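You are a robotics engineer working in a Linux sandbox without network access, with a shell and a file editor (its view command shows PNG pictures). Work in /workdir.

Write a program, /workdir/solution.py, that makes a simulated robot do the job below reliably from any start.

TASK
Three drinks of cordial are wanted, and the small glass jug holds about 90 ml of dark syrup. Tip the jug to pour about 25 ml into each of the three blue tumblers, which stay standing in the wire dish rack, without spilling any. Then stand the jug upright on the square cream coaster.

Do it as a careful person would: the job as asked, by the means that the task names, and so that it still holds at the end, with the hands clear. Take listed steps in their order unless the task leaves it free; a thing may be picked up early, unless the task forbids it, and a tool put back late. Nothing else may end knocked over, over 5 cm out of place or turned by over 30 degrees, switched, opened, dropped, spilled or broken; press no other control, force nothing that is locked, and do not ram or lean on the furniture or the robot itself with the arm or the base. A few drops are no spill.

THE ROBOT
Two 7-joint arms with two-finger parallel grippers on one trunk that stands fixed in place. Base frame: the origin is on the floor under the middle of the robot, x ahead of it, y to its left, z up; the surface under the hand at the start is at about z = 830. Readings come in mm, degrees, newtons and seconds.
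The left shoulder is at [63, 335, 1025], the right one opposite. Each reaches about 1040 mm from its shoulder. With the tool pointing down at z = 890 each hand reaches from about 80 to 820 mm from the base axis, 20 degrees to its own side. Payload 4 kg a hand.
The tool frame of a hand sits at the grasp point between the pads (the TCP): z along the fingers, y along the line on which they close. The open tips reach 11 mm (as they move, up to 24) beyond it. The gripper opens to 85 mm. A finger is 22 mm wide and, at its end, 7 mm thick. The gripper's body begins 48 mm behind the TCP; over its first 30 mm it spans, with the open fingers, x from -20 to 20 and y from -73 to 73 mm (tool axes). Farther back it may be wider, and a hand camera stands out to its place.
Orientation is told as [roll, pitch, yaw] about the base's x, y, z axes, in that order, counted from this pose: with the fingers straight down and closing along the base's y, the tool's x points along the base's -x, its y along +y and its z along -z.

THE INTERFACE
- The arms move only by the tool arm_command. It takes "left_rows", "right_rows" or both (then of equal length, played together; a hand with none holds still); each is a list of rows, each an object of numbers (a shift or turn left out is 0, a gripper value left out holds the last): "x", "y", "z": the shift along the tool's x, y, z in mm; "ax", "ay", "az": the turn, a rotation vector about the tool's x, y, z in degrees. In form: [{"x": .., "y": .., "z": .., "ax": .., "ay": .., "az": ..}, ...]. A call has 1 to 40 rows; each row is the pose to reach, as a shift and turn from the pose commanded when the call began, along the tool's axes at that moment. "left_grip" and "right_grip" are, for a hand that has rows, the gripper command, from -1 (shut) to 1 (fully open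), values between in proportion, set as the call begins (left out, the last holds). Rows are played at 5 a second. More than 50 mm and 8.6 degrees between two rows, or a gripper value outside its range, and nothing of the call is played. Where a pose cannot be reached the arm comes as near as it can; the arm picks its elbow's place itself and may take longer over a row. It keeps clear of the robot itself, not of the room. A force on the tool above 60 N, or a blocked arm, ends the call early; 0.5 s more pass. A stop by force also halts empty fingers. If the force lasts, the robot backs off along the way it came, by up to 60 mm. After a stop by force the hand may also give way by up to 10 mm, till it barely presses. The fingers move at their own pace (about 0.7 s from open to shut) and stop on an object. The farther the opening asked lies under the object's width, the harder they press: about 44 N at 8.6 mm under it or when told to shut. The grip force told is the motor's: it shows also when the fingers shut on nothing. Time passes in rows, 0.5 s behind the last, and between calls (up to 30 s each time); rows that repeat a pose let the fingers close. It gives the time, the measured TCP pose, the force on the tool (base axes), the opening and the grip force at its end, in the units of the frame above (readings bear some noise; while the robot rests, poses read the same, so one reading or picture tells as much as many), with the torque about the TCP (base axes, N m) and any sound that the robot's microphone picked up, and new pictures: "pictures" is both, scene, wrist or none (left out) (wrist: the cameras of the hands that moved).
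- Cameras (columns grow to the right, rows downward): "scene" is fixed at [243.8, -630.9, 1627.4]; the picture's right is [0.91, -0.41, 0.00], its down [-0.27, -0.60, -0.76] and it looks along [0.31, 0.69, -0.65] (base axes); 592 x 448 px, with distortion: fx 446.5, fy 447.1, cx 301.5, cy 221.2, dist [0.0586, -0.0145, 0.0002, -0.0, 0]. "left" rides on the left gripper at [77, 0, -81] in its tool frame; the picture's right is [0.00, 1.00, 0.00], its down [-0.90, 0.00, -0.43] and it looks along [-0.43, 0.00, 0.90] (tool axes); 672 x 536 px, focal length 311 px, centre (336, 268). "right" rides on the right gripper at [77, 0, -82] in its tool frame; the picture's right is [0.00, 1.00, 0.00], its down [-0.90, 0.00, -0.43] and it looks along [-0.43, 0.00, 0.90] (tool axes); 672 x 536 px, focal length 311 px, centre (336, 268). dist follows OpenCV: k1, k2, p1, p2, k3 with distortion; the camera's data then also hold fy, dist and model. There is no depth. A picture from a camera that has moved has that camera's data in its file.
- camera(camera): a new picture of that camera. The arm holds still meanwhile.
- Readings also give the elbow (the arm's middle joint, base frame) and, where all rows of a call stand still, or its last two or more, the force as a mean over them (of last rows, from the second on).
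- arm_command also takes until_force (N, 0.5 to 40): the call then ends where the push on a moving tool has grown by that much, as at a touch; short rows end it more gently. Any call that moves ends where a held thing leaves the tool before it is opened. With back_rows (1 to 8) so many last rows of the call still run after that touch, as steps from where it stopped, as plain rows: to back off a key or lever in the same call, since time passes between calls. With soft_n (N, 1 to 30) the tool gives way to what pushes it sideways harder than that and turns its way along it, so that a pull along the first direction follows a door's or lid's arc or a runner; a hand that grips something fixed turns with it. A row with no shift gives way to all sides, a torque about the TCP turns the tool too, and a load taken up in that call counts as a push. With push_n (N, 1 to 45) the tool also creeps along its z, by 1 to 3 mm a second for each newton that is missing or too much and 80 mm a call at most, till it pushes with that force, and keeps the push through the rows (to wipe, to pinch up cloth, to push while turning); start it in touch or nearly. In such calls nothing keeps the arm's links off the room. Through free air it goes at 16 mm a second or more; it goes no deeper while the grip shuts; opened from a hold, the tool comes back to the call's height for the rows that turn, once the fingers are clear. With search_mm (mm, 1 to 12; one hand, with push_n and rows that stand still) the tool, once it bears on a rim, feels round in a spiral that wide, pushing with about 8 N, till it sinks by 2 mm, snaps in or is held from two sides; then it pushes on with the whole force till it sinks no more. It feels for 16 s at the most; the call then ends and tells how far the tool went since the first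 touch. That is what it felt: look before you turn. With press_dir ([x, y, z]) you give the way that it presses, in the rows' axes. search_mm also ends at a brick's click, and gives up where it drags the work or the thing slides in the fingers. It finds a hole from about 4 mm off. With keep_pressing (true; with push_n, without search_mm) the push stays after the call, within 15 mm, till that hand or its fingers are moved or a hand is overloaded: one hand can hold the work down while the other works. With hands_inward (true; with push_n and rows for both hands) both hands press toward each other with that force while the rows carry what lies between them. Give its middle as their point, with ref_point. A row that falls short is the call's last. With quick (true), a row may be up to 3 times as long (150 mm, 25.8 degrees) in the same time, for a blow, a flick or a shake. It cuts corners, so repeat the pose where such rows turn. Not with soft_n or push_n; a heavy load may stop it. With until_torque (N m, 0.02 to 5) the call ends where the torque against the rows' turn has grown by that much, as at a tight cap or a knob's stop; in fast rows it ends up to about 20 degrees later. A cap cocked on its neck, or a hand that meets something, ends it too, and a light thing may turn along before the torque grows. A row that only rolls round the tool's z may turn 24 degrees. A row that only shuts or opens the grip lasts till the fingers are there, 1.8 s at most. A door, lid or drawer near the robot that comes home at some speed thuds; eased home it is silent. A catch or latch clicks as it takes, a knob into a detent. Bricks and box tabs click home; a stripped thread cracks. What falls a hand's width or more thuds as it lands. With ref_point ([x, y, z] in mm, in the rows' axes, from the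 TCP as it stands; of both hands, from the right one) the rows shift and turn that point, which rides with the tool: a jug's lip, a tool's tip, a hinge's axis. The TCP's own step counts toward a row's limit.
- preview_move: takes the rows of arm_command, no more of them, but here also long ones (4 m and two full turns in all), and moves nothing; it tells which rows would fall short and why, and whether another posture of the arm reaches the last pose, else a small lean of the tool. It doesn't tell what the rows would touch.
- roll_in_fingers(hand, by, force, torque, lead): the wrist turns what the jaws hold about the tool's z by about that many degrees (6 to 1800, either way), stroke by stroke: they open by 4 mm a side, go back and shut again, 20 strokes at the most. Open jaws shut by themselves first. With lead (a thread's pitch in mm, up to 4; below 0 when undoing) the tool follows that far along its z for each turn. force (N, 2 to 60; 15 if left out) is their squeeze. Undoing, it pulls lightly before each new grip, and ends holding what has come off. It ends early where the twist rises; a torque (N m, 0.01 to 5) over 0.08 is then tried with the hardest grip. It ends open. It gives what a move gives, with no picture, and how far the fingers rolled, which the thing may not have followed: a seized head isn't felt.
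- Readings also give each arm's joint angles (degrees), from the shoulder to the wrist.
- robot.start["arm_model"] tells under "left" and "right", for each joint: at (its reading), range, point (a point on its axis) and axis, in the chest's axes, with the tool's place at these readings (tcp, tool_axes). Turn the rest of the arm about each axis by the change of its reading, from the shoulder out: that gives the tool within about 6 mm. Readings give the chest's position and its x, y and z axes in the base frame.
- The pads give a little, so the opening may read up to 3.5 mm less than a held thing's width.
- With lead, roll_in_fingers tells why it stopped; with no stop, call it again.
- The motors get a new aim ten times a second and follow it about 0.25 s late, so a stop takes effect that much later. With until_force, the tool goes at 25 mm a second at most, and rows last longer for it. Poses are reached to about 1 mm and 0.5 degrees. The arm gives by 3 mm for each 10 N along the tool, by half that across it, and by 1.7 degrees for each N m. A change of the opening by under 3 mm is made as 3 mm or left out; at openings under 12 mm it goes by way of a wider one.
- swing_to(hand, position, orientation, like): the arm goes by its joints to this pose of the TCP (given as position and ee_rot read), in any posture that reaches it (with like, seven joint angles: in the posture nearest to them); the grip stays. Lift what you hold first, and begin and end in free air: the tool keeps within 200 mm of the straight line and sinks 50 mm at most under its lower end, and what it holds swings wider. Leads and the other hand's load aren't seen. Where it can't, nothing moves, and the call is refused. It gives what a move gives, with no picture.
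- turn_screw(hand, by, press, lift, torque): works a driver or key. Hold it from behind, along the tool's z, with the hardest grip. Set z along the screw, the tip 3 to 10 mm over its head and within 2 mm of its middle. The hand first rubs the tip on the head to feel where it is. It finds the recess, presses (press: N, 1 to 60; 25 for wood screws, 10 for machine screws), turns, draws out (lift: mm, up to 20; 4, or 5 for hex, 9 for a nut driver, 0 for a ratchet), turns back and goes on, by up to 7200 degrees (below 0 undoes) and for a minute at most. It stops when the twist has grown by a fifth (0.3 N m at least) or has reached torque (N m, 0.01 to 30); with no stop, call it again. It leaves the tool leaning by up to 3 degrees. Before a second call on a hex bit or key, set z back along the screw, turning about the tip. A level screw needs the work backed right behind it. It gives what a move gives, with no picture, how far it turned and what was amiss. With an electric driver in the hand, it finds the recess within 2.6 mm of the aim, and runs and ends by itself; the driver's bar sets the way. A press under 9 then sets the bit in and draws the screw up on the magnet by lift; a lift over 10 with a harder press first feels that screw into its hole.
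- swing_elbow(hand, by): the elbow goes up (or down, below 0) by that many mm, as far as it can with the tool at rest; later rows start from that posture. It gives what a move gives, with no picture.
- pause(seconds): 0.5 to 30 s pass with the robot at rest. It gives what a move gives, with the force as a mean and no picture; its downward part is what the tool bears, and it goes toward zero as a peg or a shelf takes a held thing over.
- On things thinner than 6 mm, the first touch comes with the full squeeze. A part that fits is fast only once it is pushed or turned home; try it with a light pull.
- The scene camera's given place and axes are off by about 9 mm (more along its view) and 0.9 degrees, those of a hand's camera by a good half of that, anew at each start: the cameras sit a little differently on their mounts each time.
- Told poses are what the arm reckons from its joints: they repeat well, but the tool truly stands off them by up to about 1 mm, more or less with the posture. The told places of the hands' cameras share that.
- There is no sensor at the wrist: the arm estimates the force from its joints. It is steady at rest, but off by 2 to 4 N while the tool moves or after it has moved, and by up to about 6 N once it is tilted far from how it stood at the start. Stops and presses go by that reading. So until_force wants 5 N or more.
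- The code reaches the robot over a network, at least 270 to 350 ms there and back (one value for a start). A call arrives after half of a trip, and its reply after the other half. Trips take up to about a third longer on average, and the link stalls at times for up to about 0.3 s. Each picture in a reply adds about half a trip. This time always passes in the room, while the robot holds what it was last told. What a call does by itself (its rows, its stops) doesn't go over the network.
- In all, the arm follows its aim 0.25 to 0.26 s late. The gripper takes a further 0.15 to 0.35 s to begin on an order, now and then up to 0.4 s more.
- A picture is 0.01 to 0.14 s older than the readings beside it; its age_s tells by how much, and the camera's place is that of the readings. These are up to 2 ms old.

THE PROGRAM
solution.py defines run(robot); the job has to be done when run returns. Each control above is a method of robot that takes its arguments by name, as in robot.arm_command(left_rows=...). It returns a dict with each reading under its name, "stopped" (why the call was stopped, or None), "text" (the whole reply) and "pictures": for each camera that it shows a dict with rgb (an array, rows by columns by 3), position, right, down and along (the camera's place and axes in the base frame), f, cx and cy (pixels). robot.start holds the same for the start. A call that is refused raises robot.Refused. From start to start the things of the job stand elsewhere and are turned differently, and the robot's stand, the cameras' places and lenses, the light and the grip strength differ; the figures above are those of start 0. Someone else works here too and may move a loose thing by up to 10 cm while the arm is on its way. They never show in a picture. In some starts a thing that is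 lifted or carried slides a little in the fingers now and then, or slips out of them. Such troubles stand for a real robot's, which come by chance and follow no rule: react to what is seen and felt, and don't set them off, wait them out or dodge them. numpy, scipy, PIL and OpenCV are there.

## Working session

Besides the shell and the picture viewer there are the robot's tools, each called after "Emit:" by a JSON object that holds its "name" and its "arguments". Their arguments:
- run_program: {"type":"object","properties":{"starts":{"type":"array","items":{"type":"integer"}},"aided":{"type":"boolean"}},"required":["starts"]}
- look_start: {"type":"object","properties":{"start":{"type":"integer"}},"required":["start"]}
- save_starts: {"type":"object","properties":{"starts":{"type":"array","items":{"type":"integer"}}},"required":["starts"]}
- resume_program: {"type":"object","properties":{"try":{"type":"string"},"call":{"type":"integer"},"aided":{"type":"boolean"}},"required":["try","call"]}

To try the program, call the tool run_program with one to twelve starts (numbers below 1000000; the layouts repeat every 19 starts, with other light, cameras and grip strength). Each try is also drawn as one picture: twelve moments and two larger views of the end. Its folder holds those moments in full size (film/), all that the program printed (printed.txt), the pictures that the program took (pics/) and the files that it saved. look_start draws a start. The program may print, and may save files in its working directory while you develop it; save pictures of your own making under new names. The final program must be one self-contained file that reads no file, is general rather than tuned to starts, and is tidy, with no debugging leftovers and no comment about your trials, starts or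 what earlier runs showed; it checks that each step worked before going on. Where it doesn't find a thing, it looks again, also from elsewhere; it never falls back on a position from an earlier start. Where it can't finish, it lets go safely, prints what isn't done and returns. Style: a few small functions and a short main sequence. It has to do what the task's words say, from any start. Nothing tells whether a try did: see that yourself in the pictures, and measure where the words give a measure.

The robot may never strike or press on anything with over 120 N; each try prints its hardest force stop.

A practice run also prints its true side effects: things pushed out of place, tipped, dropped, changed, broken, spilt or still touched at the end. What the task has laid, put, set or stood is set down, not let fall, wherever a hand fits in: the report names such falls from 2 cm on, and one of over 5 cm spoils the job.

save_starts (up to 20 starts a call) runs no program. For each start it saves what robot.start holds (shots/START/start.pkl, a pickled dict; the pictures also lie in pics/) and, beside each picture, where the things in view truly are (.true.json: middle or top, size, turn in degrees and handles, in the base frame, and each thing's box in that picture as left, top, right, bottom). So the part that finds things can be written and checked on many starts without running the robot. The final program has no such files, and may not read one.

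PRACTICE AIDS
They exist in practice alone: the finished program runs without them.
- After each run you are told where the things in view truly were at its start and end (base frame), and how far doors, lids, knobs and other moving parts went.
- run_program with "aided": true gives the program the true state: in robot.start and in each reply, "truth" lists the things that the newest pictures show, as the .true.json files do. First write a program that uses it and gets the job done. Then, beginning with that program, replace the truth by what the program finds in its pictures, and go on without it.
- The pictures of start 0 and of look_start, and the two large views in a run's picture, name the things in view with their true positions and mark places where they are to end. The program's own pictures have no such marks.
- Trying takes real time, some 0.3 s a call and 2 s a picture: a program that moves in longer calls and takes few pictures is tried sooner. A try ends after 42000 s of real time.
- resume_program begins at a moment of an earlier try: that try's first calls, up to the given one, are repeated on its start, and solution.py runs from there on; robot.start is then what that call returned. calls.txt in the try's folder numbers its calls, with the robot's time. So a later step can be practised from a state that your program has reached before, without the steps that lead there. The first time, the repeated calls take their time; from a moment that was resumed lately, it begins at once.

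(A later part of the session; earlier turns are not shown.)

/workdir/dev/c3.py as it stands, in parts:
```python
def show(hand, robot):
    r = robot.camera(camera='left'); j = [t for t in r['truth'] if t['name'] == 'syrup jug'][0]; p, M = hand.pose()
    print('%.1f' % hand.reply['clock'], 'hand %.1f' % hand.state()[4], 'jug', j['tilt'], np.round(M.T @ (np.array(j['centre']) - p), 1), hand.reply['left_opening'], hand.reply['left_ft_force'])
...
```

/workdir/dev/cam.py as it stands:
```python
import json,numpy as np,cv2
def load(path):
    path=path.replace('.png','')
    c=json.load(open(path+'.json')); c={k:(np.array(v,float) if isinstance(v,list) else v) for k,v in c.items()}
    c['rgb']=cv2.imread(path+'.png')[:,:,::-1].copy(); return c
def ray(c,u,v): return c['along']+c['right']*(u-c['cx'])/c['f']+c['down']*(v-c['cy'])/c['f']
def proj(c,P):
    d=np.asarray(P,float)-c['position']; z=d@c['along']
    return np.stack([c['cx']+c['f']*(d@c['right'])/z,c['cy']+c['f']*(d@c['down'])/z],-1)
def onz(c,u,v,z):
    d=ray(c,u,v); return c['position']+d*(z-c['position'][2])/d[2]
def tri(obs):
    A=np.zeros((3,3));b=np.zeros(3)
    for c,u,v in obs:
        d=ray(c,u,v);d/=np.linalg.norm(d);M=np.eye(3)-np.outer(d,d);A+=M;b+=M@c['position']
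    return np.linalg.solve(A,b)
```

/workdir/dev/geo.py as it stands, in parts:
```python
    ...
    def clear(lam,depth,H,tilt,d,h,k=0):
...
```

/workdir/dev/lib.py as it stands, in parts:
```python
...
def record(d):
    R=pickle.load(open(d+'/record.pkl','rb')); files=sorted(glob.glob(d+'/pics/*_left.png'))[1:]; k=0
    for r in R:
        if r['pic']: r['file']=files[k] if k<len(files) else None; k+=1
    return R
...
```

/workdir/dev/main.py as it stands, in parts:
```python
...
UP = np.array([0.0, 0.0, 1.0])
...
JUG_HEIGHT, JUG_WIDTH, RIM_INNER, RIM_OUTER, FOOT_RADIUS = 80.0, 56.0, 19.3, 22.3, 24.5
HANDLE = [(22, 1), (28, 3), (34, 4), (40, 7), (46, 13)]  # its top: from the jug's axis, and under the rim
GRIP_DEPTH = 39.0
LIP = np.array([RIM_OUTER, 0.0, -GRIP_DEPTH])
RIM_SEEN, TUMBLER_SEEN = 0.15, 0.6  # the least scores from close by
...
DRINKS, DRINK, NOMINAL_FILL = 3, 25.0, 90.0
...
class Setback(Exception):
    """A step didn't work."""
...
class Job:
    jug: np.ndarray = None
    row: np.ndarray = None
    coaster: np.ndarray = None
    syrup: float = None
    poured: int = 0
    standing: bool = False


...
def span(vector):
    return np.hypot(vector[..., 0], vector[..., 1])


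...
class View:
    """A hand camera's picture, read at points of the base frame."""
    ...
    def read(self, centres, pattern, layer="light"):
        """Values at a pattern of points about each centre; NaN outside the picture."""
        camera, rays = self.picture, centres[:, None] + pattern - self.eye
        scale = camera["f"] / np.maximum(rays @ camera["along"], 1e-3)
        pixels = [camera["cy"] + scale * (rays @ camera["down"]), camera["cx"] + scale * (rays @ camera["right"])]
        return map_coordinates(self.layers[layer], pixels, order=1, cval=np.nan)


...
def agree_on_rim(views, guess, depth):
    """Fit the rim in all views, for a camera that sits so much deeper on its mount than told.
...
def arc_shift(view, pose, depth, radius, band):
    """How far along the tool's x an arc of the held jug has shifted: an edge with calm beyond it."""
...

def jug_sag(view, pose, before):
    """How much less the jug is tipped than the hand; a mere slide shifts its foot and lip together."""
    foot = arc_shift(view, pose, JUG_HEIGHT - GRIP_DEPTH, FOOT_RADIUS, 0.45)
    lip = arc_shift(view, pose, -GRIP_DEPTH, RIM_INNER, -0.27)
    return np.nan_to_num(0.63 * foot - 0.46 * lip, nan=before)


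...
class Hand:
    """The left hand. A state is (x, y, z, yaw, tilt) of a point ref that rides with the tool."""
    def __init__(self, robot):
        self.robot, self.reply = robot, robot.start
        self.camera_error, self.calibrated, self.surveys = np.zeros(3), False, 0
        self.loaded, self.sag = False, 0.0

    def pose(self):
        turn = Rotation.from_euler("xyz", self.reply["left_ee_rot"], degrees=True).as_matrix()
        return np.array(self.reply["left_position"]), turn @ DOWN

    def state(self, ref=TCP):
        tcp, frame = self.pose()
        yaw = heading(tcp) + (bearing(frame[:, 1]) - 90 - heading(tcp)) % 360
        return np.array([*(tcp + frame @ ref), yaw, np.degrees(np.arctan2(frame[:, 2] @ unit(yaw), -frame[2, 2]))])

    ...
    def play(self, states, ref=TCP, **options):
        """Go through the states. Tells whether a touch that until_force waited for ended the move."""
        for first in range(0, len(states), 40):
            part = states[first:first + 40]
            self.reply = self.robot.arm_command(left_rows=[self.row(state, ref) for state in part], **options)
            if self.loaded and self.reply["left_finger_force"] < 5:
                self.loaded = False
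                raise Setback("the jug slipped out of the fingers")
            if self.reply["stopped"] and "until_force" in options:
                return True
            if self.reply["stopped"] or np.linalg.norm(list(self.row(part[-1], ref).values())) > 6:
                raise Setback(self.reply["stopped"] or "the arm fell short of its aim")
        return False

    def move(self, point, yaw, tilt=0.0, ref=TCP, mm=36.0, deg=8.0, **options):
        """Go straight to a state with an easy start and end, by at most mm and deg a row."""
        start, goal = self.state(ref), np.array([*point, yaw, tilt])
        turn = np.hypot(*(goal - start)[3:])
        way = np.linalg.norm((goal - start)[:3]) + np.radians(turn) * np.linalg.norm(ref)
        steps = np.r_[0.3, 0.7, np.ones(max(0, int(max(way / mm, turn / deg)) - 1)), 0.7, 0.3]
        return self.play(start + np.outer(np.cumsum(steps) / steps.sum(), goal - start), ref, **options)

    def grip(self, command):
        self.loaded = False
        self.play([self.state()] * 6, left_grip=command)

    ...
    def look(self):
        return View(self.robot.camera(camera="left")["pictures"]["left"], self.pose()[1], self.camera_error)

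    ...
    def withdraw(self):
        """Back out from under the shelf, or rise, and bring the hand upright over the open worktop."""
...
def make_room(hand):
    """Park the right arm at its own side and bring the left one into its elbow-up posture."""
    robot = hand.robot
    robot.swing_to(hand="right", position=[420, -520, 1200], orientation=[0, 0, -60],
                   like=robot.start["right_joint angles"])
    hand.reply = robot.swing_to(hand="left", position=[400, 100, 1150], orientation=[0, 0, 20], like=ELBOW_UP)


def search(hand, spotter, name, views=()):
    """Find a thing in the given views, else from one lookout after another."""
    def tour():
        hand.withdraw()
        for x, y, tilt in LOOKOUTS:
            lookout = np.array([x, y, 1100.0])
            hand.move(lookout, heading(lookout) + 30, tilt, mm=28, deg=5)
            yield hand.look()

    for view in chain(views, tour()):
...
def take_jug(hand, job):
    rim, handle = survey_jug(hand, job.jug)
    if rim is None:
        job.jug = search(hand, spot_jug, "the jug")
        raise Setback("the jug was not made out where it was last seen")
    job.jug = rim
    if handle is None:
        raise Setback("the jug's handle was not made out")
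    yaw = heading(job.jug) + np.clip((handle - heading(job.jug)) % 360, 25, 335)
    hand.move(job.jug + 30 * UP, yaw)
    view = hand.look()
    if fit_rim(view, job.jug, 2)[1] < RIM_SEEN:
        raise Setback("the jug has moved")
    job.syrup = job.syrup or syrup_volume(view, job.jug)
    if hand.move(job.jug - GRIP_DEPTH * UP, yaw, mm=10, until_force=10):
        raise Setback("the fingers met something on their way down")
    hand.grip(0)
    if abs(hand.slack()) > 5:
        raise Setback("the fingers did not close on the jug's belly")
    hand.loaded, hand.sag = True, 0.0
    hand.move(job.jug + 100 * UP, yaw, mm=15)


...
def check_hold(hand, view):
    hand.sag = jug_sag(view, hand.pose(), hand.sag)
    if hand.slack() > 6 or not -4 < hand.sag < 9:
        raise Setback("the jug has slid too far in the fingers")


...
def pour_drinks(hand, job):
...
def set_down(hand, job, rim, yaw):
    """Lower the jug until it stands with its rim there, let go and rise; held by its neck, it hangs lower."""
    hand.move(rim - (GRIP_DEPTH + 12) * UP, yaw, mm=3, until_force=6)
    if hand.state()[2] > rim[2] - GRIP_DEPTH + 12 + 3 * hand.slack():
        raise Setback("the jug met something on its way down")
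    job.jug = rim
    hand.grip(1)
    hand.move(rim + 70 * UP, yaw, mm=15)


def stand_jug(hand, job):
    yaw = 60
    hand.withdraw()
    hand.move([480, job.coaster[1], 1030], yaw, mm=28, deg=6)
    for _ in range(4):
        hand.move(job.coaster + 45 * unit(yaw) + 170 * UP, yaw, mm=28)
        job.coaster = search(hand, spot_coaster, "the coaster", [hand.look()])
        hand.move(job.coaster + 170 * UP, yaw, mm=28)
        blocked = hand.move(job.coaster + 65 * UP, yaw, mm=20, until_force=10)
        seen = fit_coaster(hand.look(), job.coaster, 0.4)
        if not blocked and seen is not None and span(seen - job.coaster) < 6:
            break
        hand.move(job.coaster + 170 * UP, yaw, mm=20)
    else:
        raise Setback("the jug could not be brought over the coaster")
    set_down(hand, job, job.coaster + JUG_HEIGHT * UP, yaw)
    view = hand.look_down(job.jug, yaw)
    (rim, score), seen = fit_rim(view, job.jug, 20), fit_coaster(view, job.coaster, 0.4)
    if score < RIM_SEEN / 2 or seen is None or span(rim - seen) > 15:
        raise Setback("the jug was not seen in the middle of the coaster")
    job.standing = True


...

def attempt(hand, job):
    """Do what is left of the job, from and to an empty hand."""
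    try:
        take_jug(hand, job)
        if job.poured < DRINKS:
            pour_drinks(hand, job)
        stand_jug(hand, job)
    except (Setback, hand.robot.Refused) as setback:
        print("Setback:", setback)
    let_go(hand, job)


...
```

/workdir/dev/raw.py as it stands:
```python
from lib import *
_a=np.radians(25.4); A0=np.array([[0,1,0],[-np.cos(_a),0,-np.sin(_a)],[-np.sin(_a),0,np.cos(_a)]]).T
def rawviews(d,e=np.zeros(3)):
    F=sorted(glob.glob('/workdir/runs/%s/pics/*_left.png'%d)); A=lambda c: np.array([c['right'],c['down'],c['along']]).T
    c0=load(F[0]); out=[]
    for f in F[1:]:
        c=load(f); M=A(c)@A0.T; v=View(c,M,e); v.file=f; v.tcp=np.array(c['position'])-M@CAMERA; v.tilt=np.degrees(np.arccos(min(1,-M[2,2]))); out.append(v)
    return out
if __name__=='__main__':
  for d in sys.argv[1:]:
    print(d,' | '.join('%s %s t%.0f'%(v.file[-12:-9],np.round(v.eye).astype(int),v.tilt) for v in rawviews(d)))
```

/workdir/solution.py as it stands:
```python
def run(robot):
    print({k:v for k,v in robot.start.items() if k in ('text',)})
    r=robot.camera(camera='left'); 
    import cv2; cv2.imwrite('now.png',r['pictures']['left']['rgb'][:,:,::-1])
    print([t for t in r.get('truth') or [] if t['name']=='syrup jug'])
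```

```bash
cd /workdir; cat runs/035_start110/calls.txt | sed -n 10,16p; cat dev/main.py > solution.py; cat >> solution.py <<'E'

def run(robot):
    import pickle
    hand = Hand(robot); x, y, z, yaw, _ = hand.state(); rim = np.array([x, y, 910.0]); out = []
    for slide in (0, 3, 6, 10, 15, 20, 25, 30, 35, 40, 45):
        hand.move(rim - (GRIP_DEPTH - slide) * UP, yaw, mm=10)
        hand.grip(0); v = hand.look()
        out.append((slide, hand.pose(), v.picture, hand.reply['left_opening']))
        print(slide, hand.reply['left_opening'], hand.reply['left_finger_force'], 'foot %.1f lip %.1f' % (arc_shift(v, hand.pose(), JUG_HEIGHT - GRIP_DEPTH, FOOT_RADIUS, 0.45), arc_shift(v, hand.pose(), -GRIP_DEPTH, RIM_INNER, -0.27)))
        hand.grip(1)
    pickle.dump(out, open('slides.pkl', 'wb'))
E
ls dev; grep -l "0.63\|0\.46" dev/*.py
```

```text
10 18.2 s camera
11 24.0 s arm_command
12 24.4 s camera
13 28.4 s arm_command
14 30.5 s arm_command
15 33.8 s arm_command
16 35.5 s arm_command
a1.py
a2.py
base.py
c1.py
c2.py
c3.py
cam.py
common.py
core.py
e1.py
e2.py
e3.py
e4.py
e5.py
e6.py
e7.py
e8.py
extra.txt
geo.py
held.pkl
held.py
hob.py
jv.py
lib.py
m1.py
m2.py
m3.py
m4.py
m5.py
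main.py
main_v1.py
marks.pkl
mk.sh
mont.py
pr.sh
raw.py
rec.py
runs
see.py
side.py
t1.py
t10.py
t11.py
t12.py
t13.py
t14.py
t15.py
t16.py
t17.py
t18.py
t19.py
t2.py
t20.py
t21.py
t22.py
t23.py
t24.py
t25.py
t26.py
t27.py
t28.py
t29.py
t3.py
t30.py
t31.py
t4.py
t5.py
t6.py
t7.py
t8.py
t9.py
tail.py
dev/main.py
dev/main_v1.py
```

Emit:
{"name": "resume_program", "arguments": {"try": "035_start110", "call": 11}}

```text
start 110: the program ran to its end; ended at 98 s after 44 calls; force stops 0; side effects: none; picture: runs/038_start110/film.png
truly, at the start (base frame, mm): syrup jug middle [318.0, -57.0, 870.0], turned 144.0 degrees; plastic tumbler middle [758.0, -30.0, 913.0], turned 0.0 degrees; plastic tumbler middle [758.0, -110.0, 913.0], turned 0.0 degrees; plastic tumbler middle [758.0, -190.0, 913.0], turned 0.0 degrees; pulp coaster middle [650.0, 116.0, 837.0], turned 11.0 degrees; induction hob power button middle [355.0, 65.0, 838.0], slid to -0.0 (shut 0.0, open 2.0); induction hob right up button middle [355.0, 155.0, 838.0], slid to -0.0 (shut 0.0, open 2.0); induction hob right down button middle [355.0, 195.0, 838.0], slid to -0.0 (shut 0.0, open 2.0); induction hob right zone button middle [355.0, 245.0, 838.0], slid to -0.0 (shut 0.0, open 2.0); dish cloth middle [504.0, -152.0, 831.0], its own corners [[395.0, -13.0, 831.0], [391.0, -280.0, 831.0], [605.0, -287.0, 831.0], [609.0, -20.0, 832.0]], 100% lying open; skimmer middle [748.0, -220.0, 1369.0], turned -90.0 degrees; chopstick pot middle [668.0, -130.0, 903.0], turned 0.0 degrees
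truly, at the end (base frame, mm): syrup jug middle [317.0, -59.0, 870.0], turned 141.0 degrees; plastic tumbler middle [758.0, -30.0, 913.0], turned 0.0 degrees; plastic tumbler middle [758.0, -110.0, 913.0], turned 0.0 degrees; plastic tumbler middle [758.0, -190.0, 913.0], turned 0.0 degrees; pulp coaster middle [650.0, 116.0, 837.0], turned 11.0 degrees; induction hob power button middle [355.0, 65.0, 838.0], slid to -0.0 (shut 0.0, open 2.0); dish cloth middle [504.0, -152.0, 831.0], its own corners [[395.0, -13.0, 831.0], [391.0, -280.0, 831.0], [605.0, -287.0, 831.0], [609.0, -20.0, 832.0]], 100% lying open; chopstick drawer middle [441.0, -110.0, 710.0], slid to 0.0 (shut 0.0, open 351.0); chopstick pot middle [668.0, -130.0, 903.0], turned 0.0 degrees; wooden spatula middle [752.0, -329.0, 1331.0], turned -90.0 degrees; kitchen tap middle [750.0, -622.0, 986.0], turned to -0.0 degrees (shut 0.0, open 28.0); dish rack middle [718.0, -150.0, 892.0], turned -90.0 degrees; steel cup middle [698.0, -270.0, 888.0], turned 0.0 degrees
truly, parts that move: induction hob power button slides from 0 (shut) to 2 (open) mm: -0 at the start, -0 to -0 on the way, -0 at the end; induction hob right up button slides from 0 (shut) to 2 (open) mm: -0 at the start, -0 to -0 on the way, -0 at the end; induction hob right down button slides from 0 (shut) to 2 (open) mm: -0 at the start, -0 to -0 on the way, -0 at the end; induction hob right zone button slides from 0 (shut) to 2 (open) mm: -0 at the start, -0 to -0 on the way, -0 at the end; kitchen tap turns from 0 (shut) to 28 (open) degrees: -0 at the start, -0 to -0 on the way, -0 at the end; chopstick drawer slides from 0 (shut) to 351 (open) mm: 0 at the start, 0 to 0 on the way, 0 at the end; bowl drawer slides from 0 (shut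) to 351 (open) mm: 0 at the start, 0 to 0 on the way, 0 at the end
0 55.8 40.5 foot -2.6 lip 1.8
3 56.1 40.7 foot -3.0 lip 2.4
6 56.1 41.0 foot -0.6 lip 8.2
10 54.7 40.9 foot 0.4 lip 11.6
15 54.1 40.6 foot 1.0 lip 13.6
20 52.7 40.2 foot 3.6 lip nan
25 51.7 36.9 foot 4.4 lip nan
30 50.7 33.0 foot 4.8 lip nan
35 49.6 40.1 foot 5.6 lip nan
40 48.3 31.9 foot 7.0 lip nan
45 47.3 23.8 foot 9.4 lip nan
```

```bash
cd /workdir/dev; cat held.py | head -40; cat jv.py | head -20; ls ../runs/*/record.pkl | tr '\n' ' '; cat t26.py | head -30
```

```text
from lib import *; import rec, json
def collect():
    D={d[0]:d[1] for d in pickle.load(open('/tmp/D.pkl','rb'))}; S=[]
    for d,e in D.items():
        try: P=[r for r in (rec.record if d<'018' else record)('runs/'+d) if r['pic']]
        except Exception as x: print(d,x); continue
        for r in P:
            j=[t for t in r.get('truth') or [] if t['name']=='syrup jug']
            if not j or not 48<r['left_opening']<60: continue
            p,M=pose(r); j=j[0]; t=np.degrees(np.arccos(min(1,-M[2,2])))
            S.append(dict(run=d,file=r['file'],tag=r['tag'],e=e,p=p,M=M,tilt=t,sag=t-j['tilt'] if t>5 else j['tilt'],c=M.T@(j['centre']-p),op=r['left_opening']))
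    return S
if __name__=='__main__':
    S=collect(); pickle.dump(S,open('held.pkl','wb')); print(len(S))
    for d in sorted({s['run'] for s in S}): print(d,'f %.0f'%load([s for s in S if s['run']==d][0]['file'])['f'],' '.join('%.0f:%.0f'%(s['tilt'],s['sag']) for s in S if s['run']==d))
import sys; sys.path.insert(0,'dev')
from cam import *; from rec import record
def tjug(r):
    j=[t for t in r['truth'] if t['name']=='syrup jug'][0]; phi=np.radians(j['yaw']+90)
    return np.array(j['centre'])+[-11.5*np.cos(phi),-11.5*np.sin(phi),40],j['yaw']+90
if __name__=='__main__':
    tags=sys.argv[1].split(','); rows=[]
    for d in sys.argv[2:]:
        ims=[]
        R=record(d)
        for t in tags:
            r=[r for r in R if r['tag']==t and r['pic']][0]; c=load(r['file'])
            S=3; g=np.arange(-52,52,1/S); X,Y=np.meshgrid(g,g)
            P=tjug(r)[0]+np.stack([X,-Y,0*X],-1); uv=proj(c,P).astype(np.float32)
            im=cv2.remap(c['rgb'][:,:,::-1].copy(),uv[...,0],uv[...,1],cv2.INTER_CUBIC); ims.append((255*(im/255.)**.5).astype(np.uint8))
        rows.append(np.hstack(ims))
    cv2.imwrite('pics/a.png',np.vstack(rows))
../runs/012_start1/record.pkl ../runs/013_start1/record.pkl ../runs/014_start1/record.pkl ../runs/015_start1/record.pkl ../runs/016_start14/record.pkl ../runs/016_start5/record.pkl ../runs/017_start0/record.pkl ../runs/017_start15/record.pkl ../runs/017_start2/record.pkl ../runs/017_start3/record.pkl ../runs/017_start6/record.pkl ../runs/017_start8/record.pkl ../runs/018_start18/record.pkl ../runs/018_start3/record.pkl ../runs/018_start8/record.pkl ../runs/019_start21/record.pkl ../runs/019_start23/record.pkl ../runs/019_start27/record.pkl ../runs/019_start32/record.pkl ../runs/020_start22/record.pkl ../runs/020_start32/record.pkl ../runs/020_start8/record.pkl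 ../runs/021_start0/record.pkl ../runs/021_start2/record.pkl ../runs/021_start8/record.pkl ../runs/027_start1003/record.pkl ../runs/027_start54321/record.pkl ../runs/027_start777777/record.pkl from raw import *
def survey(V,guess):
    fits=[agree_on_rim(V,guess,d) for d in np.arange(-15,16,1.5)]; m,rim,e=max(fits,key=lambda f:f[0]); W=[View(v.picture,v.frame,e) for v in V]
    print('merit %.2f'%m,rim,e,'per view',['%.2f'%fit_rim(w,rim,2)[1] for w in W],'handle',handle_bearing(W[:3],rim)); return W,rim,e
V=rawviews('034_start106'); t=np.array([312,-79,910.])-11.5*unit(128+90); print('true',t,218)
W,rim,e=survey(V[:4],V[0].eye*[1,1,0]+910*UP); ims=[rect(w,rim,55,2) for w in W]
W,rim,e=survey(V[5:9],t); ims2=[rect(w,rim,55,2) for w in W]
V=rawviews('034_start104'); W,rim,e=survey(V[:4],np.array([337,-94,910.])-11.5*unit(75)); V=rawviews('034_start104',e); ims3=[]
for k in (14,22):
    q,s=fit_rim(V[k],np.array([610,263,918.]),20); c=fit_coaster(V[k],np.array([610,263,838.]),0.4); print('check',q,'%.2f'%s,c); ims3+=[rect(V[k],q,55,2),cv2.resize(V[k].picture['rgb'][100:400,186:486,::-1],(220,220))]
cv2.imwrite('/tmp/m.png',np.vstack([np.hstack(ims),np.hstack(ims2),np.hstack(ims3)]))
```

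```bash
cd /workdir/dev; cat > t32.py <<'E'
from lib import *
S=pickle.load(open('held.pkl','rb'))
for d in sorted({s['run'] for s in S}):
    print(d,' '.join('%.0f:(%.0f,%.0f,%.0f|%.1f)'%(s['tilt'],s['c'][0]+11.5,s['c'][2]-1,s['sag'],s['op']) for s in [s for s in S if s['run']==d][::max(1,len([s for s in S if s['run']==d])//7)]))
for d in sorted(glob.glob('../runs/02*/record.pkl')):
    R=pickle.load(open(d,'rb')); o=[r['left_opening'] for r in R if 'left_opening' in r and r['left_opening']<60]
    if o: print(d[8:-11],'first %.1f min %.1f max %.1f n %d force %.0f'%(o[0],min(o),max(o),len(o),max(r.get('left_finger_force',0) for r in R)))
E
python3 t32.py
```

```text
016_start14 0:(2,-0,0|54.7) 0:(2,-1,0|54.7) 0:(2,0,0|54.7) 30:(2,-1,-0|54.7) 44:(2,-0,-0|54.7) 55:(2,-1,0|54.7) 55:(2,-0,0|54.7) 66:(2,-0,-0|54.7) 66:(2,-1,-0|54.7) 79:(2,-1,-0|54.7) 0:(1,-0,1|54.7) 0:(2,-1,0|54.7) 0:(2,-0,0|54.7)
016_start5 0:(0,0,0|55.6) 0:(1,0,0|55.6) 0:(1,1,0|55.6) 30:(1,1,0|55.6) 44:(1,0,1|55.6) 55:(1,1,0|55.6) 55:(1,1,0|55.6) 66:(1,0,0|55.6) 66:(1,0,0|55.6) 79:(0,0,-0|55.6) 0:(1,0,0|55.6) 0:(0,0,0|55.6) 0:(1,1,0|55.6)
017_start0 0:(0,0,0|55.8) 0:(0,0,0|55.8) 0:(-1,-0,0|55.8) 44:(0,1,-0|55.8) 55:(0,0,0|55.8) 55:(-1,0,0|55.8) 66:(0,-0,0|55.8) 66:(-0,-0,0|55.8) 79:(0,-0,-0|55.8) 0:(-0,0,0|55.8) 0:(-0,1,0|55.8)
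017_start15 0:(-1,0,0|55.8) 0:(-1,-0,0|55.8) 0:(-1,2,1|55.8) 43:(0,1,0|55.1) 55:(-1,1,0|55.1) 55:(0,2,0|55.1) 66:(0,1,0|55.1) 66:(-0,1,-0|55.1) 79:(0,1,0|55.1) 0:(0,1,1|55.1) 0:(-0,1,1|55.1)
017_start2 1:(-1,0,0|55.6) 0:(-0,0,1|55.6) 0:(-0,-0,1|55.6) 44:(-1,-0,-0|55.6) 55:(-1,-0,0|55.6) 55:(1,1,1|55.6) 66:(1,1,0|55.6) 66:(0,1,1|55.6) 79:(1,1,0|55.6) 0:(1,1,2|55.6) 0:(1,1,2|55.6)
017_start3 0:(0,-0,0|55.8) 0:(0,-1,1|55.8) 0:(-0,-0,0|55.8) 44:(1,0,-0|55.8) 55:(2,-0,0|55.8) 55:(0,0,0|55.8) 66:(1,0,0|55.8) 66:(1,0,0|55.8) 79:(1,0,-0|55.8) 0:(0,-0,0|55.8) 0:(0,-0,0|55.8)
017_start6 0:(0,0,0|55.6) 0:(0,1,1|55.6) 0:(0,1,2|55.6) 44:(-0,1,1|55.6) 55:(2,1,0|55.2) 55:(2,0,0|55.2) 66:(2,1,1|55.2) 66:(2,0,0|55.2) 79:(3,1,0|54.4) 0:(3,1,2|54.4) 0:(3,1,3|54.4)
019_start21 38:(-1,1,-0|55.7) 41:(-1,0,-0|55.7) 53:(-1,1,0|55.7) 65:(-1,1,1|55.7) 0:(-1,1,1|55.7) 0:(-1,1,0|55.7)
019_start23 38:(-1,-1,0|55.5) 42:(-2,-1,-0|55.5) 54:(-1,-1,-1|55.5) 65:(-1,-0,0|55.5) 0:(2,-0,1|55.5) 0:(2,-1,1|55.5)
019_start27 38:(-1,1,1|55.2) 42:(-1,1,1|55.2) 54:(-2,1,1|55.2) 65:(-2,1,1|55.2) 0:(-1,2,4|55.2) 0:(-1,1,4|54.8)
020_start22 38:(-1,-0,-0|55.6) 42:(-1,0,-0|55.6) 54:(-2,1,0|55.6) 65:(-1,1,-0|55.6) 0:(-1,1,0|55.6) 0:(-2,1,0|55.6)
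020_start32 38:(-1,1,0|53.5) 42:(1,1,-0|53.1) 54:(0,1,0|53.1) 65:(4,2,4|53.1) 0:(4,2,4|53.1) 0:(4,2,4|53.1)
020_start8 38:(-2,-1,0|55.7) 41:(-2,-0,-0|55.7) 53:(-2,-1,0|55.7) 65:(-1,1,1|55.7) 0:(-2,1,4|55.7) 0:(-2,2,4|55.7)
021_start0 40:(-1,1,-0|55.1)
021_start2 45:(-1,1,1|55.6)
021_start8 41:(-1,2,1|53.9)
020_start22 first 55.6 min 55.6 max 55.6 n 28 force 41
020_start32 first 53.5 min 53.1 max 53.5 n 28 force 49
020_start8 first 55.7 min 55.7 max 55.7 n 28 force 48
021_start0 first 55.8 min 54.7 max 55.8 n 10 force 44
021_start2 first 55.6 min 55.6 max 55.6 n 10 force 37
021_start8 first 55.7 min 53.9 max 55.7 n 10 force 47
027_start1003 first 55.6 min 53.9 max 55.6 n 24 force 36
027_start54321 first 55.6 min 55.6 max 55.6 n 24 force 36
027_start777777 first 55.6 min 55.6 max 55.6 n 24 force 43
```

```bash
cd /workdir; python3 - <<'E'
p='dev/main.py'; s=open(p).read()
def rep(a,b):
    global s
    assert s.count(a)==1,a
    s=s.replace(a,b)
rep('''def jug_sag(view, pose, before):
    """How much less the jug is tipped than the hand; a mere slide shifts its foot and lip together."""
    foot = arc_shift(view, pose, JUG_HEIGHT - GRIP_DEPTH, FOOT_RADIUS, 0.45)
    lip = arc_shift(view, pose, -GRIP_DEPTH, RIM_INNER, -0.27)
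    return np.nan_to_num(0.63 * foot - 0.46 * lip, nan=before)
''','''def jug_in_hand(view, pose):
    """How much less the jug is tipped than the hand, and how far it has slid; NaN for what doesn't show.

    A sag shifts the foot and the lip apart, a slide shifts them together and in the end takes the lip out of range.
    """
    foot = arc_shift(view, pose, JUG_HEIGHT - GRIP_DEPTH, FOOT_RADIUS, 0.45)
    lip = arc_shift(view, pose, -GRIP_DEPTH, RIM_INNER, -0.27)
    return 0.63 * foot - 0.46 * lip, 0.68 * foot + 0.32 * np.nan_to_num(lip, nan=14)
''')
rep('''        self.loaded, self.sag = False, 0.0

''','''        self.loaded, self.firm, self.sag = False, False, 0.0

''')
rep('''            if self.loaded and self.reply["left_finger_force"] < 5:
                self.loaded = False
                raise Setback("the jug slipped out of the fingers")
''','''            self.feel_load()
''')
rep('''        self.loaded = False
        self.play([self.state()] * 6, left_grip=command)

    def slack(self):
        """How much narrower the grip is than the jug's belly."""
        return JUG_WIDTH - self.reply["left_opening"]
''','''        self.loaded = self.firm = False
        self.play([self.state()] * 6, left_grip=command)

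    def slack(self):
        """How much narrower the grip is than the jug's belly; the jug tapers toward its rim."""
        return JUG_WIDTH - self.reply["left_opening"]

    def feel_load(self):
        """Raise a setback, once, when the jug has left the fingers or has slid down to its neck."""
        if self.loaded and self.reply["left_finger_force"] < 5:
            self.loaded = self.firm = False
            raise Setback("the jug slipped out of the fingers")
        if self.firm and self.slack() > SLACK:
            self.firm = False
            raise Setback("the jug slid down in the fingers")
''')
rep('''GRIP_DEPTH = 39.0
''','''GRIP_DEPTH, SLACK = 39.0, 5.0
''')
rep('''    if abs(hand.slack()) > 5:''','''    if abs(hand.slack()) > SLACK:''')
rep('''    hand.loaded, hand.sag = True, 0.0''','''    hand.loaded, hand.firm, hand.sag = True, True, 0.0''')
rep('''    hand.sag = jug_sag(view, hand.pose(), hand.sag)
    if hand.slack() > 6 or not -4 < hand.sag < 9:
        raise Setback("the jug has slid too far in the fingers")
''','''    sag, slide = jug_in_hand(view, hand.pose())
    hand.sag = np.nan_to_num(sag, nan=hand.sag)
    if slide > 7.5 or not -4 < hand.sag < 9:
        raise Setback("the jug has shifted too far in the fingers")
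''')
rep("+ 12 + 3 * hand.slack():","+ 12 + 5 * hand.slack():")
rep('''        hand.withdraw()
        yaw = hand.state()[3]
        hand.move(job.jug + 100 * UP, yaw, mm=25)
        hand.move(job.jug + 10 * UP, yaw, mm=15)
        set_down(hand, job, job.jug, yaw)
''','''        if span(hand.state() - np.r_[job.jug, 0, 0]) > 20:
            hand.withdraw()
            hand.move(job.jug + 100 * UP, hand.state()[3], mm=25)
        yaw = hand.state()[3]
        hand.move(job.jug + 20 * UP, yaw, mm=15)
        set_down(hand, job, job.jug, yaw)
'''.replace("hand.state() - np.r_[job.jug, 0, 0]","hand.state()[:3] - job.jug"))
i=s.index("def attempt(hand, job):")
s=s[:i]+'''def find_things(hand, job):
    views = [View(hand.robot.start["pictures"][side]) for side in ("right", "left")]
    make_room(hand)
    job.jug = search(hand, spot_jug, "the jug", views)
    job.row = search(hand, spot_tumblers, "the tumblers", views)
    job.coaster = search(hand, spot_coaster, "the coaster", views)


def serve(hand, job):
    """Do what is left of the job, beginning with an empty hand."""
    take_jug(hand, job)
    if job.poured < DRINKS:
        pour_drinks(hand, job)
    stand_jug(hand, job)


def worked(step, hand, job):
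    try:
        step(hand, job)
    except (Setback, hand.robot.Refused) as setback:
        print("Setback:", setback)
        return False
    return True


def run(robot):
    hand, job = Hand(robot), Job()
    if worked(find_things, hand, job):
        for _ in range(8):
            done = worked(serve, hand, job)
            if not any(worked(let_go, hand, job) for _ in range(4)):
                print("Not done: the hand is not clear.")
                break
            if done:
                return
    print(f"Not done: {DRINKS - job.poured} drinks are still to pour; the jug was not seen standing on the coaster.")
'''
rep('''    poured: int = 0
    standing: bool = False
''','''    poured: int = 0
''')
rep('''        raise Setback("the jug was not seen in the middle of the coaster")
    job.standing = True
''','''        raise Setback("the jug was not seen in the middle of the coaster")
''')
open(p,'w').write(s)
E
awk 'length>120{print FILENAME": "FNR}' dev/main.py; cd dev; cat > t33.py <<'E'
from lib import *
S=pickle.load(open('held.pkl','rb')); o=[]
for s in S:
    if s['tilt']<35: continue
    v=View(load(s['file'] if s['file'].startswith('/') else ('' if glob.glob(s['file']) else '../')+s['file']),s['M'],s['e']); sag,sl=jug_in_hand(v,(s['p'],s['M'])); o.append((sag-s['sag'],sl,s['c'][0]+11.5,s['c'][2]-1))
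o=np.array(o); print(len(o),'nan',np.isnan(o).sum(0),'sag err',np.nanmean(o[:,0]).round(2),np.nanstd(o[:,0]).round(2),'slide range',np.nanmin(o[:,1]),np.nanmax(o[:,1])); print(o[np.argsort(-np.nan_to_num(o[:,1]))[:6]])
for d in sorted(glob.glob('../runs/*/record.pkl')):
    R=pickle.load(open(d,'rb')); P={}
    for r in R:
        if r.get('left_opening',85)<70: held=True
        for t in (r.get('truth') or []):
            if t['name'] in('pulp coaster',) or (t['name']=='syrup jug' and not any(q.get('left_opening',85)<70 for q in R[:R.index(r)+1] )): P.setdefault(t['name'],[]).append(t['centre'])
    print({k:np.ptp(v,axis=0).max() for k,v in P.items() if np.ptp(v,axis=0).max()>3} or '',end='.')
E
python3 t33.py 2>&1 | tail -12
```

```text
69 nan [0 0 0 0] sag err 0.15 0.54 slide range -2.640000000000012 5.47999999999996
[[ 0.   5.5  3.9  2.4]
 [-0.   5.2  3.3  0.9]
 [-0.7  4.1  1.7  1.3]
 [ 0.3  4.1  2.1  0.4]
 [-0.1  3.9  2.3  0.5]
 [ 0.   3.8  2.1  0.5]]
............................
```

```bash
cd /workdir; cp dev/main.py solution.py; python3 -c "import solution"; rm -rf __pycache__
```

```text
(no output)
```

Emit:
{"name": "run_program", "arguments": {"starts": [107,113]}}

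```text
start 107: the program ran to its end; ended at 126 s after 50 calls; force stops 0; side effects: none; picture: runs/039_start107/film.png
truly, at the start (base frame, mm): syrup jug middle [307.0, -207.0, 870.0], turned 3.0 degrees; plastic tumbler middle [758.0, -30.0, 913.0], turned 0.0 degrees; plastic tumbler middle [758.0, -110.0, 913.0], turned 0.0 degrees; plastic tumbler middle [758.0, -190.0, 913.0], turned 0.0 degrees; pulp coaster middle [553.0, 108.0, 837.0], turned 75.0 degrees; induction hob power button middle [355.0, 65.0, 838.0], slid to -0.0 (shut 0.0, open 2.0); induction hob right up button middle [355.0, 155.0, 838.0], slid to -0.0 (shut 0.0, open 2.0); induction hob right down button middle [355.0, 195.0, 838.0], slid to -0.0 (shut 0.0, open 2.0); induction hob right zone button middle [355.0, 245.0, 838.0], slid to -0.0 (shut 0.0, open 2.0); skimmer middle [748.0, -220.0, 1369.0], turned -90.0 degrees; dish cloth middle [504.0, -152.0, 831.0], its own corners [[395.0, -13.0, 831.0], [391.0, -280.0, 831.0], [605.0, -287.0, 831.0], [609.0, -20.0, 832.0]], 100% lying open
truly, at the end (base frame, mm): syrup jug middle [558.0, 116.0, 878.0], turned -37.0 degrees; plastic tumbler middle [758.0, -30.0, 913.0], turned 0.0 degrees; plastic tumbler middle [758.0, -110.0, 913.0], turned 0.0 degrees; plastic tumbler middle [758.0, -190.0, 913.0], turned 0.0 degrees; pulp coaster middle [553.0, 108.0, 837.0], turned 75.0 degrees; induction hob right up button middle [355.0, 155.0, 838.0], slid to -0.0 (shut 0.0, open 2.0); induction hob right down button middle [355.0, 195.0, 838.0], slid to -0.0 (shut 0.0, open 2.0); induction hob right zone button middle [355.0, 245.0, 838.0], slid to -0.0 (shut 0.0, open 2.0); induction hob power button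 middle [355.0, 65.0, 838.0], slid to -0.0 (shut 0.0, open 2.0); induction hob left up button middle [355.0, 425.0, 838.0], slid to -0.0 (shut 0.0, open 2.0); chopstick pot middle [668.0, -130.0, 903.0], turned 0.0 degrees; dish cloth middle [504.0, -152.0, 831.0], its own corners [[395.0, -13.0, 831.0], [391.0, -280.0, 831.0], [605.0, -287.0, 831.0], [609.0, -20.0, 832.0]], 100% lying open; induction hob left down button middle [355.0, 465.0, 838.0], slid to -0.0 (shut 0.0, open 2.0); wooden spatula middle [752.0, -329.0, 1331.0], turned -90.0 degrees; induction hob left zone button middle [355.0, 515.0, 838.0], slid to -0.0 (shut 0.0, open 2.0); dish rack middle [718.0, -150.0, 892.0], turned -90.0 degrees
truly, parts that move: induction hob power button slides from 0 (shut) to 2 (open) mm: -0 at the start, -0 to -0 on the way, -0 at the end; induction hob right up button slides from 0 (shut) to 2 (open) mm: -0 at the start, -0 to -0 on the way, -0 at the end; induction hob right down button slides from 0 (shut) to 2 (open) mm: -0 at the start, -0 to -0 on the way, -0 at the end; induction hob right zone button slides from 0 (shut) to 2 (open) mm: -0 at the start, -0 to -0 on the way, -0 at the end; chopstick drawer slides from 0 (shut) to 351 (open) mm: 0 at the start, 0 to 0 on the way, 0 at the end; bowl drawer slides from 0 (shut) to 351 (open) mm: 0 at the start, 0 to 0 on the way, 0 at the end; kettle lid turns from 0 (shut) to 82 (open) degrees: -0 at the start, -0 to -0 on the way, -0 at the end; induction hob left up button slides from 0 (shut) to 2 (open) mm: -0 at the start, -0 to -0 on the way, -0 at the end

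start 113: the program ran to its end; ended at 196 s after 78 calls; force stops 0; side effects: none; picture: runs/039_start113/film.png
truly, at the start (base frame, mm): syrup jug middle [334.0, -206.0, 870.0], turned 85.0 degrees; plastic tumbler middle [758.0, -30.0, 913.0], turned 0.0 degrees; plastic tumbler middle [758.0, -110.0, 913.0], turned 0.0 degrees; plastic tumbler middle [758.0, -190.0, 913.0], turned 0.0 degrees; pulp coaster middle [490.0, 167.0, 837.0], turned -68.0 degrees; induction hob power button middle [355.0, 65.0, 838.0], slid to -0.0 (shut 0.0, open 2.0); induction hob right up button middle [355.0, 155.0, 838.0], slid to -0.0 (shut 0.0, open 2.0); induction hob right down button middle [355.0, 195.0, 838.0], slid to -0.0 (shut 0.0, open 2.0); induction hob right zone button middle [355.0, 245.0, 838.0], slid to -0.0 (shut 0.0, open 2.0); dish cloth middle [504.0, -152.0, 831.0], its own corners [[395.0, -13.0, 831.0], [391.0, -280.0, 831.0], [605.0, -287.0, 831.0], [609.0, -20.0, 832.0]], 100% lying open; skimmer middle [748.0, -220.0, 1369.0], turned -90.0 degrees; chopstick pot middle [668.0, -130.0, 903.0], turned 0.0 degrees
truly, at the end (base frame, mm): syrup jug middle [493.0, 174.0, 878.0], turned -17.0 degrees; plastic tumbler middle [758.0, -30.0, 913.0], turned 0.0 degrees; plastic tumbler middle [758.0, -110.0, 913.0], turned 0.0 degrees; plastic tumbler middle [758.0, -190.0, 913.0], turned 0.0 degrees; pulp coaster middle [490.0, 167.0, 837.0], turned -68.0 degrees; induction hob right down button middle [355.0, 195.0, 838.0], slid to -0.0 (shut 0.0, open 2.0); induction hob right zone button middle [355.0, 245.0, 838.0], slid to -0.0 (shut 0.0, open 2.0); induction hob right up button middle [355.0, 155.0, 838.0], slid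 to -0.0 (shut 0.0, open 2.0); induction hob left up button middle [355.0, 425.0, 838.0], slid to -0.0 (shut 0.0, open 2.0); induction hob left down button middle [355.0, 465.0, 838.0], slid to -0.0 (shut 0.0, open 2.0); induction hob left zone button middle [355.0, 515.0, 838.0], slid to -0.0 (shut 0.0, open 2.0); wooden spatula middle [752.0, -329.0, 1331.0], turned -90.0 degrees; kitchen tap middle [750.0, -622.0, 986.0], turned to -0.0 degrees (shut 0.0, open 28.0); chopstick pot middle [668.0, -130.0, 903.0], turned 0.0 degrees; dish cloth middle [504.0, -152.0, 831.0], its own corners [[395.0, -13.0, 831.0], [391.0, -280.0, 831.0], [605.0, -287.0, 831.0], [609.0, -20.0, 832.0]], 100% lying open
truly, parts that move: induction hob power button slides from 0 (shut) to 2 (open) mm: -0 at the start, -0 to -0 on the way, -0 at the end; induction hob right up button slides from 0 (shut) to 2 (open) mm: -0 at the start, -0 to -0 on the way, -0 at the end; induction hob right down button slides from 0 (shut) to 2 (open) mm: -0 at the start, -0 to -0 on the way, -0 at the end; induction hob right zone button slides from 0 (shut) to 2 (open) mm: -0 at the start, -0 to -0 on the way, -0 at the end; kitchen tap turns from 0 (shut) to 28 (open) degrees: -0 at the start, -0 to -0 on the way, -0 at the end; chopstick drawer slides from 0 (shut) to 351 (open) mm: 0 at the start, 0 to 0 on the way, 0 at the end; bowl drawer slides from 0 (shut) to 351 (open) mm: 0 at the start, 0 to 0 on the way, 0 at the end; kettle lid turns from 0 (shut) to 82 (open) degrees: -0 at the start, -0 to -0 on the way, -0 at the end
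Setback: the jug has shifted too far in the fingers
```

```bash
cd /workdir/dev; cat > t34.py <<'E'
from raw import *
def hold(d,tile=True):
    V=rawviews(d); g=V[4].tcp*[1,1,0]+910*UP
    m,rim,e=max((agree_on_rim(V[:4],g,h) for h in np.arange(-21,22,1.5)),key=lambda f:f[0]); print(d,'cam',e); ims=[]; o=[]
    for v in rawviews(d,e):
        if v.tilt>20:
            P=(v.tcp,v.frame); f=arc_shift(v,P,41,FOOT_RADIUS,.45); l=arc_shift(v,P,-39,RIM_INNER,-.27)
            o.append('%s t%.0f f%.1f l%.1f sag %.1f sl %.1f'%(v.file[-12:-9],v.tilt,f,l,*jug_in_hand(v,P))); ims.append(v.picture['rgb'][170:536,246:426,::-1])
    print(' | '.join(o)); return np.hstack(ims)
if __name__=='__main__':
    I=[hold(d) for d in sys.argv[1:]]; w=max(i.shape[1] for i in I)
    im=np.vstack([np.pad(i,((0,0),(0,w-i.shape[1]),(0,0))) for i in I]); cv2.imwrite('/tmp/m.png',(255*(im/255.)**.7).astype(np.uint8))
E
python3 t34.py 039_start113; cd ..; cat dev/main.py > solution.py; cat >> solution.py <<'E'

def run(robot):
    hand, job = Hand(robot), Job()
    st = hand.state(); job.jug = np.array([st[0], st[1], 910.0]); hand.loaded = hand.firm = True
    worked(lambda h, j: h.feel_load(), hand, job)
    print(any(worked(let_go, hand, job) for _ in range(4)))
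    print(worked(take_jug, hand, job), hand.reply['left_opening'], job.syrup)
    print(any(worked(let_go, hand, job) for _ in range(4)))
E
```

```text
039_start113 cam [-0.4  0.3  1.5]
025 t38 f-0.6 l-0.4 sag -0.2 sl -0.5 | 028 t43 f-0.6 l-0.4 sag -0.2 sl -0.5 | 032 t55 f-0.4 l-0.4 sag -0.1 sl -0.4 | 035 t55 f0.6 l0.8 sag 0.0 sl 0.7 | 070 t38 f2.4 l3.6 sag -0.1 sl 2.8 | 073 t55 f2.6 l3.4 sag 0.1 sl 2.9 | 077 t65 f2.6 l3.6 sag -0.0 sl 2.9 | 079 t66 f2.6 l3.6 sag -0.0 sl 2.9 | 083 t79 f4.2 l5.6 sag 0.1 sl 4.6
```

View /tmp/m.png

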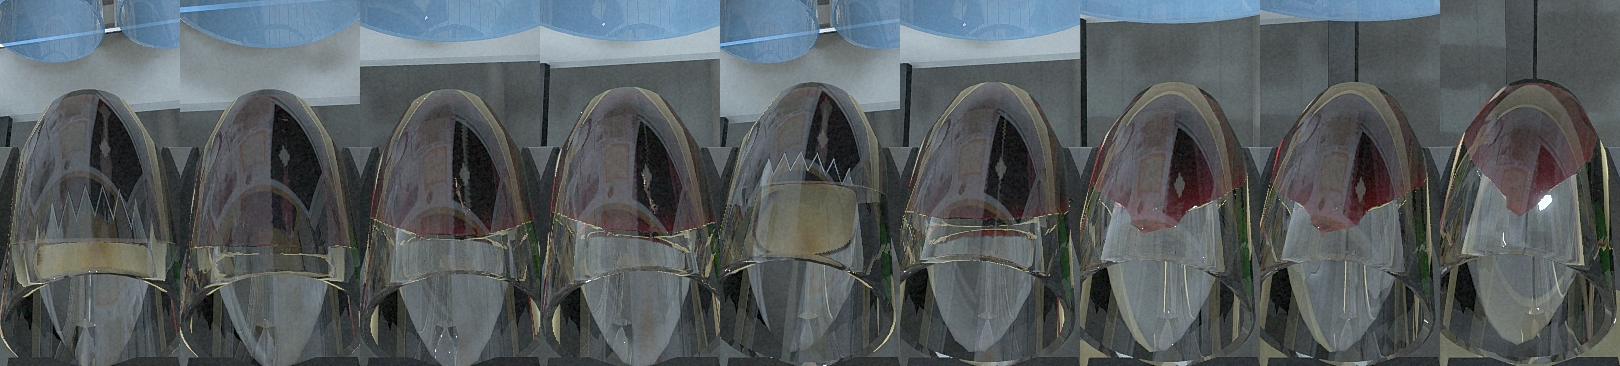

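Emit:
{"name": "resume_program", "arguments": {"try": "035_start113", "call": 15}}

```text
start 113: the program ran to its end; ended at 89 s after 25 calls; force stops 0; side effects: none; picture: runs/040_start113/film.png
truly, at the start (base frame, mm): syrup jug middle [334.0, -206.0, 870.0], turned 85.0 degrees; plastic tumbler middle [758.0, -30.0, 913.0], turned 0.0 degrees; plastic tumbler middle [758.0, -110.0, 913.0], turned 0.0 degrees; plastic tumbler middle [758.0, -190.0, 913.0], turned 0.0 degrees; pulp coaster middle [490.0, 167.0, 837.0], turned -68.0 degrees; induction hob power button middle [355.0, 65.0, 838.0], slid to -0.0 (shut 0.0, open 2.0); induction hob right up button middle [355.0, 155.0, 838.0], slid to -0.0 (shut 0.0, open 2.0); induction hob right down button middle [355.0, 195.0, 838.0], slid to -0.0 (shut 0.0, open 2.0); induction hob right zone button middle [355.0, 245.0, 838.0], slid to -0.0 (shut 0.0, open 2.0); dish cloth middle [504.0, -152.0, 831.0], its own corners [[395.0, -13.0, 831.0], [391.0, -280.0, 831.0], [605.0, -287.0, 831.0], [609.0, -20.0, 832.0]], 100% lying open; skimmer middle [748.0, -220.0, 1369.0], turned -90.0 degrees; chopstick pot middle [668.0, -130.0, 903.0], turned 0.0 degrees
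truly, at the end (base frame, mm): syrup jug middle [335.0, -210.0, 870.0], turned 95.0 degrees; plastic tumbler middle [758.0, -30.0, 913.0], turned 0.0 degrees; plastic tumbler middle [758.0, -110.0, 913.0], turned 0.0 degrees; plastic tumbler middle [758.0, -190.0, 913.0], turned 0.0 degrees; pulp coaster middle [490.0, 167.0, 837.0], turned -68.0 degrees; dish cloth middle [504.0, -152.0, 831.0], its own corners [[395.0, -13.0, 831.0], [391.0, -280.0, 831.0], [605.0, -287.0, 831.0], [609.0, -20.0, 832.0]], 100% lying open; induction hob power button middle [355.0, 65.0, 838.0], slid to -0.0 (shut 0.0, open 2.0); induction hob right up button middle [355.0, 155.0, 838.0], slid to -0.0 (shut 0.0, open 2.0); chopstick pot middle [668.0, -130.0, 903.0], turned 0.0 degrees; induction hob right down button middle [355.0, 195.0, 838.0], slid to -0.0 (shut 0.0, open 2.0); wooden spatula middle [752.0, -329.0, 1331.0], turned -90.0 degrees; kitchen tap middle [750.0, -622.0, 986.0], turned to -0.0 degrees (shut 0.0, open 28.0); steel cup middle [698.0, -270.0, 888.0], turned 0.0 degrees; induction hob right zone button middle [355.0, 245.0, 838.0], slid to -0.0 (shut 0.0, open 2.0); dish rack middle [718.0, -150.0, 892.0], turned -90.0 degrees
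truly, parts that move: induction hob power button slides from 0 (shut) to 2 (open) mm: -0 at the start, -0 to -0 on the way, -0 at the end; induction hob right up button slides from 0 (shut) to 2 (open) mm: -0 at the start, -0 to -0 on the way, -0 at the end; induction hob right down button slides from 0 (shut) to 2 (open) mm: -0 at the start, -0 to -0 on the way, -0 at the end; induction hob right zone button slides from 0 (shut) to 2 (open) mm: -0 at the start, -0 to -0 on the way, -0 at the end; kitchen tap turns from 0 (shut) to 28 (open) degrees: -0 at the start, -0 to -0 on the way, -0 at the end
Setback: the jug slid down in the fingers
True
True 55.4 89.3260000000002
True
```

Emit:
{"name": "resume_program", "arguments": {"try": "035_start107", "call": 15}}

```text
start 107: the program ran to its end; ended at 96 s after 25 calls; force stops 0; side effects: none; picture: runs/041_start107/film.png
truly, at the start (base frame, mm): syrup jug middle [307.0, -207.0, 870.0], turned 3.0 degrees; plastic tumbler middle [758.0, -30.0, 913.0], turned 0.0 degrees; plastic tumbler middle [758.0, -110.0, 913.0], turned 0.0 degrees; plastic tumbler middle [758.0, -190.0, 913.0], turned 0.0 degrees; pulp coaster middle [553.0, 108.0, 837.0], turned 75.0 degrees; induction hob power button middle [355.0, 65.0, 838.0], slid to -0.0 (shut 0.0, open 2.0); induction hob right up button middle [355.0, 155.0, 838.0], slid to -0.0 (shut 0.0, open 2.0); induction hob right down button middle [355.0, 195.0, 838.0], slid to -0.0 (shut 0.0, open 2.0); induction hob right zone button middle [355.0, 245.0, 838.0], slid to -0.0 (shut 0.0, open 2.0); skimmer middle [748.0, -220.0, 1369.0], turned -90.0 degrees; dish cloth middle [504.0, -152.0, 831.0], its own corners [[395.0, -13.0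, 831.0], [391.0, -280.0, 831.0], [605.0, -287.0, 831.0], [609.0, -20.0, 832.0]], 100% lying open
truly, at the end (base frame, mm): syrup jug middle [309.0, -209.0, 870.0], turned 3.0 degrees; plastic tumbler middle [758.0, -30.0, 913.0], turned 0.0 degrees; plastic tumbler middle [758.0, -110.0, 913.0], turned 0.0 degrees; plastic tumbler middle [758.0, -190.0, 913.0], turned 0.0 degrees; pulp coaster middle [553.0, 108.0, 837.0], turned 75.0 degrees; induction hob power button middle [355.0, 65.0, 838.0], slid to -0.0 (shut 0.0, open 2.0); dish cloth middle [504.0, -152.0, 831.0], its own corners [[395.0, -13.0, 831.0], [391.0, -280.0, 831.0], [605.0, -287.0, 831.0], [609.0, -20.0, 832.0]], 100% lying open; induction hob right up button middle [355.0, 155.0, 838.0], slid to -0.0 (shut 0.0, open 2.0); chopstick drawer middle [441.0, -110.0, 710.0], slid to 0.0 (shut 0.0, open 351.0); induction hob right down button middle [355.0, 195.0, 838.0], slid to -0.0 (shut 0.0, open 2.0); chopstick pot middle [668.0, -130.0, 903.0], turned 0.0 degrees; wooden spatula middle [752.0, -329.0, 1331.0], turned -90.0 degrees; induction hob right zone button middle [355.0, 245.0, 838.0], slid to -0.0 (shut 0.0, open 2.0); steel cup middle [698.0, -270.0, 888.0], turned 0.0 degrees
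truly, parts that move: induction hob power button slides from 0 (shut) to 2 (open) mm: -0 at the start, -0 to -0 on the way, -0 at the end; induction hob right up button slides from 0 (shut) to 2 (open) mm: -0 at the start, -0 to -0 on the way, -0 at the end; induction hob right down button slides from 0 (shut) to 2 (open) mm: -0 at the start, -0 to -0 on the way, -0 at the end; induction hob right zone button slides from 0 (shut) to 2 (open) mm: -0 at the start, -0 to -0 on the way, -0 at the end; chopstick drawer slides from 0 (shut) to 351 (open) mm: 0 at the start, 0 to 0 on the way, 0 at the end
Setback: the jug slid down in the fingers
True
True 55.7 88.3480000000002
True
```

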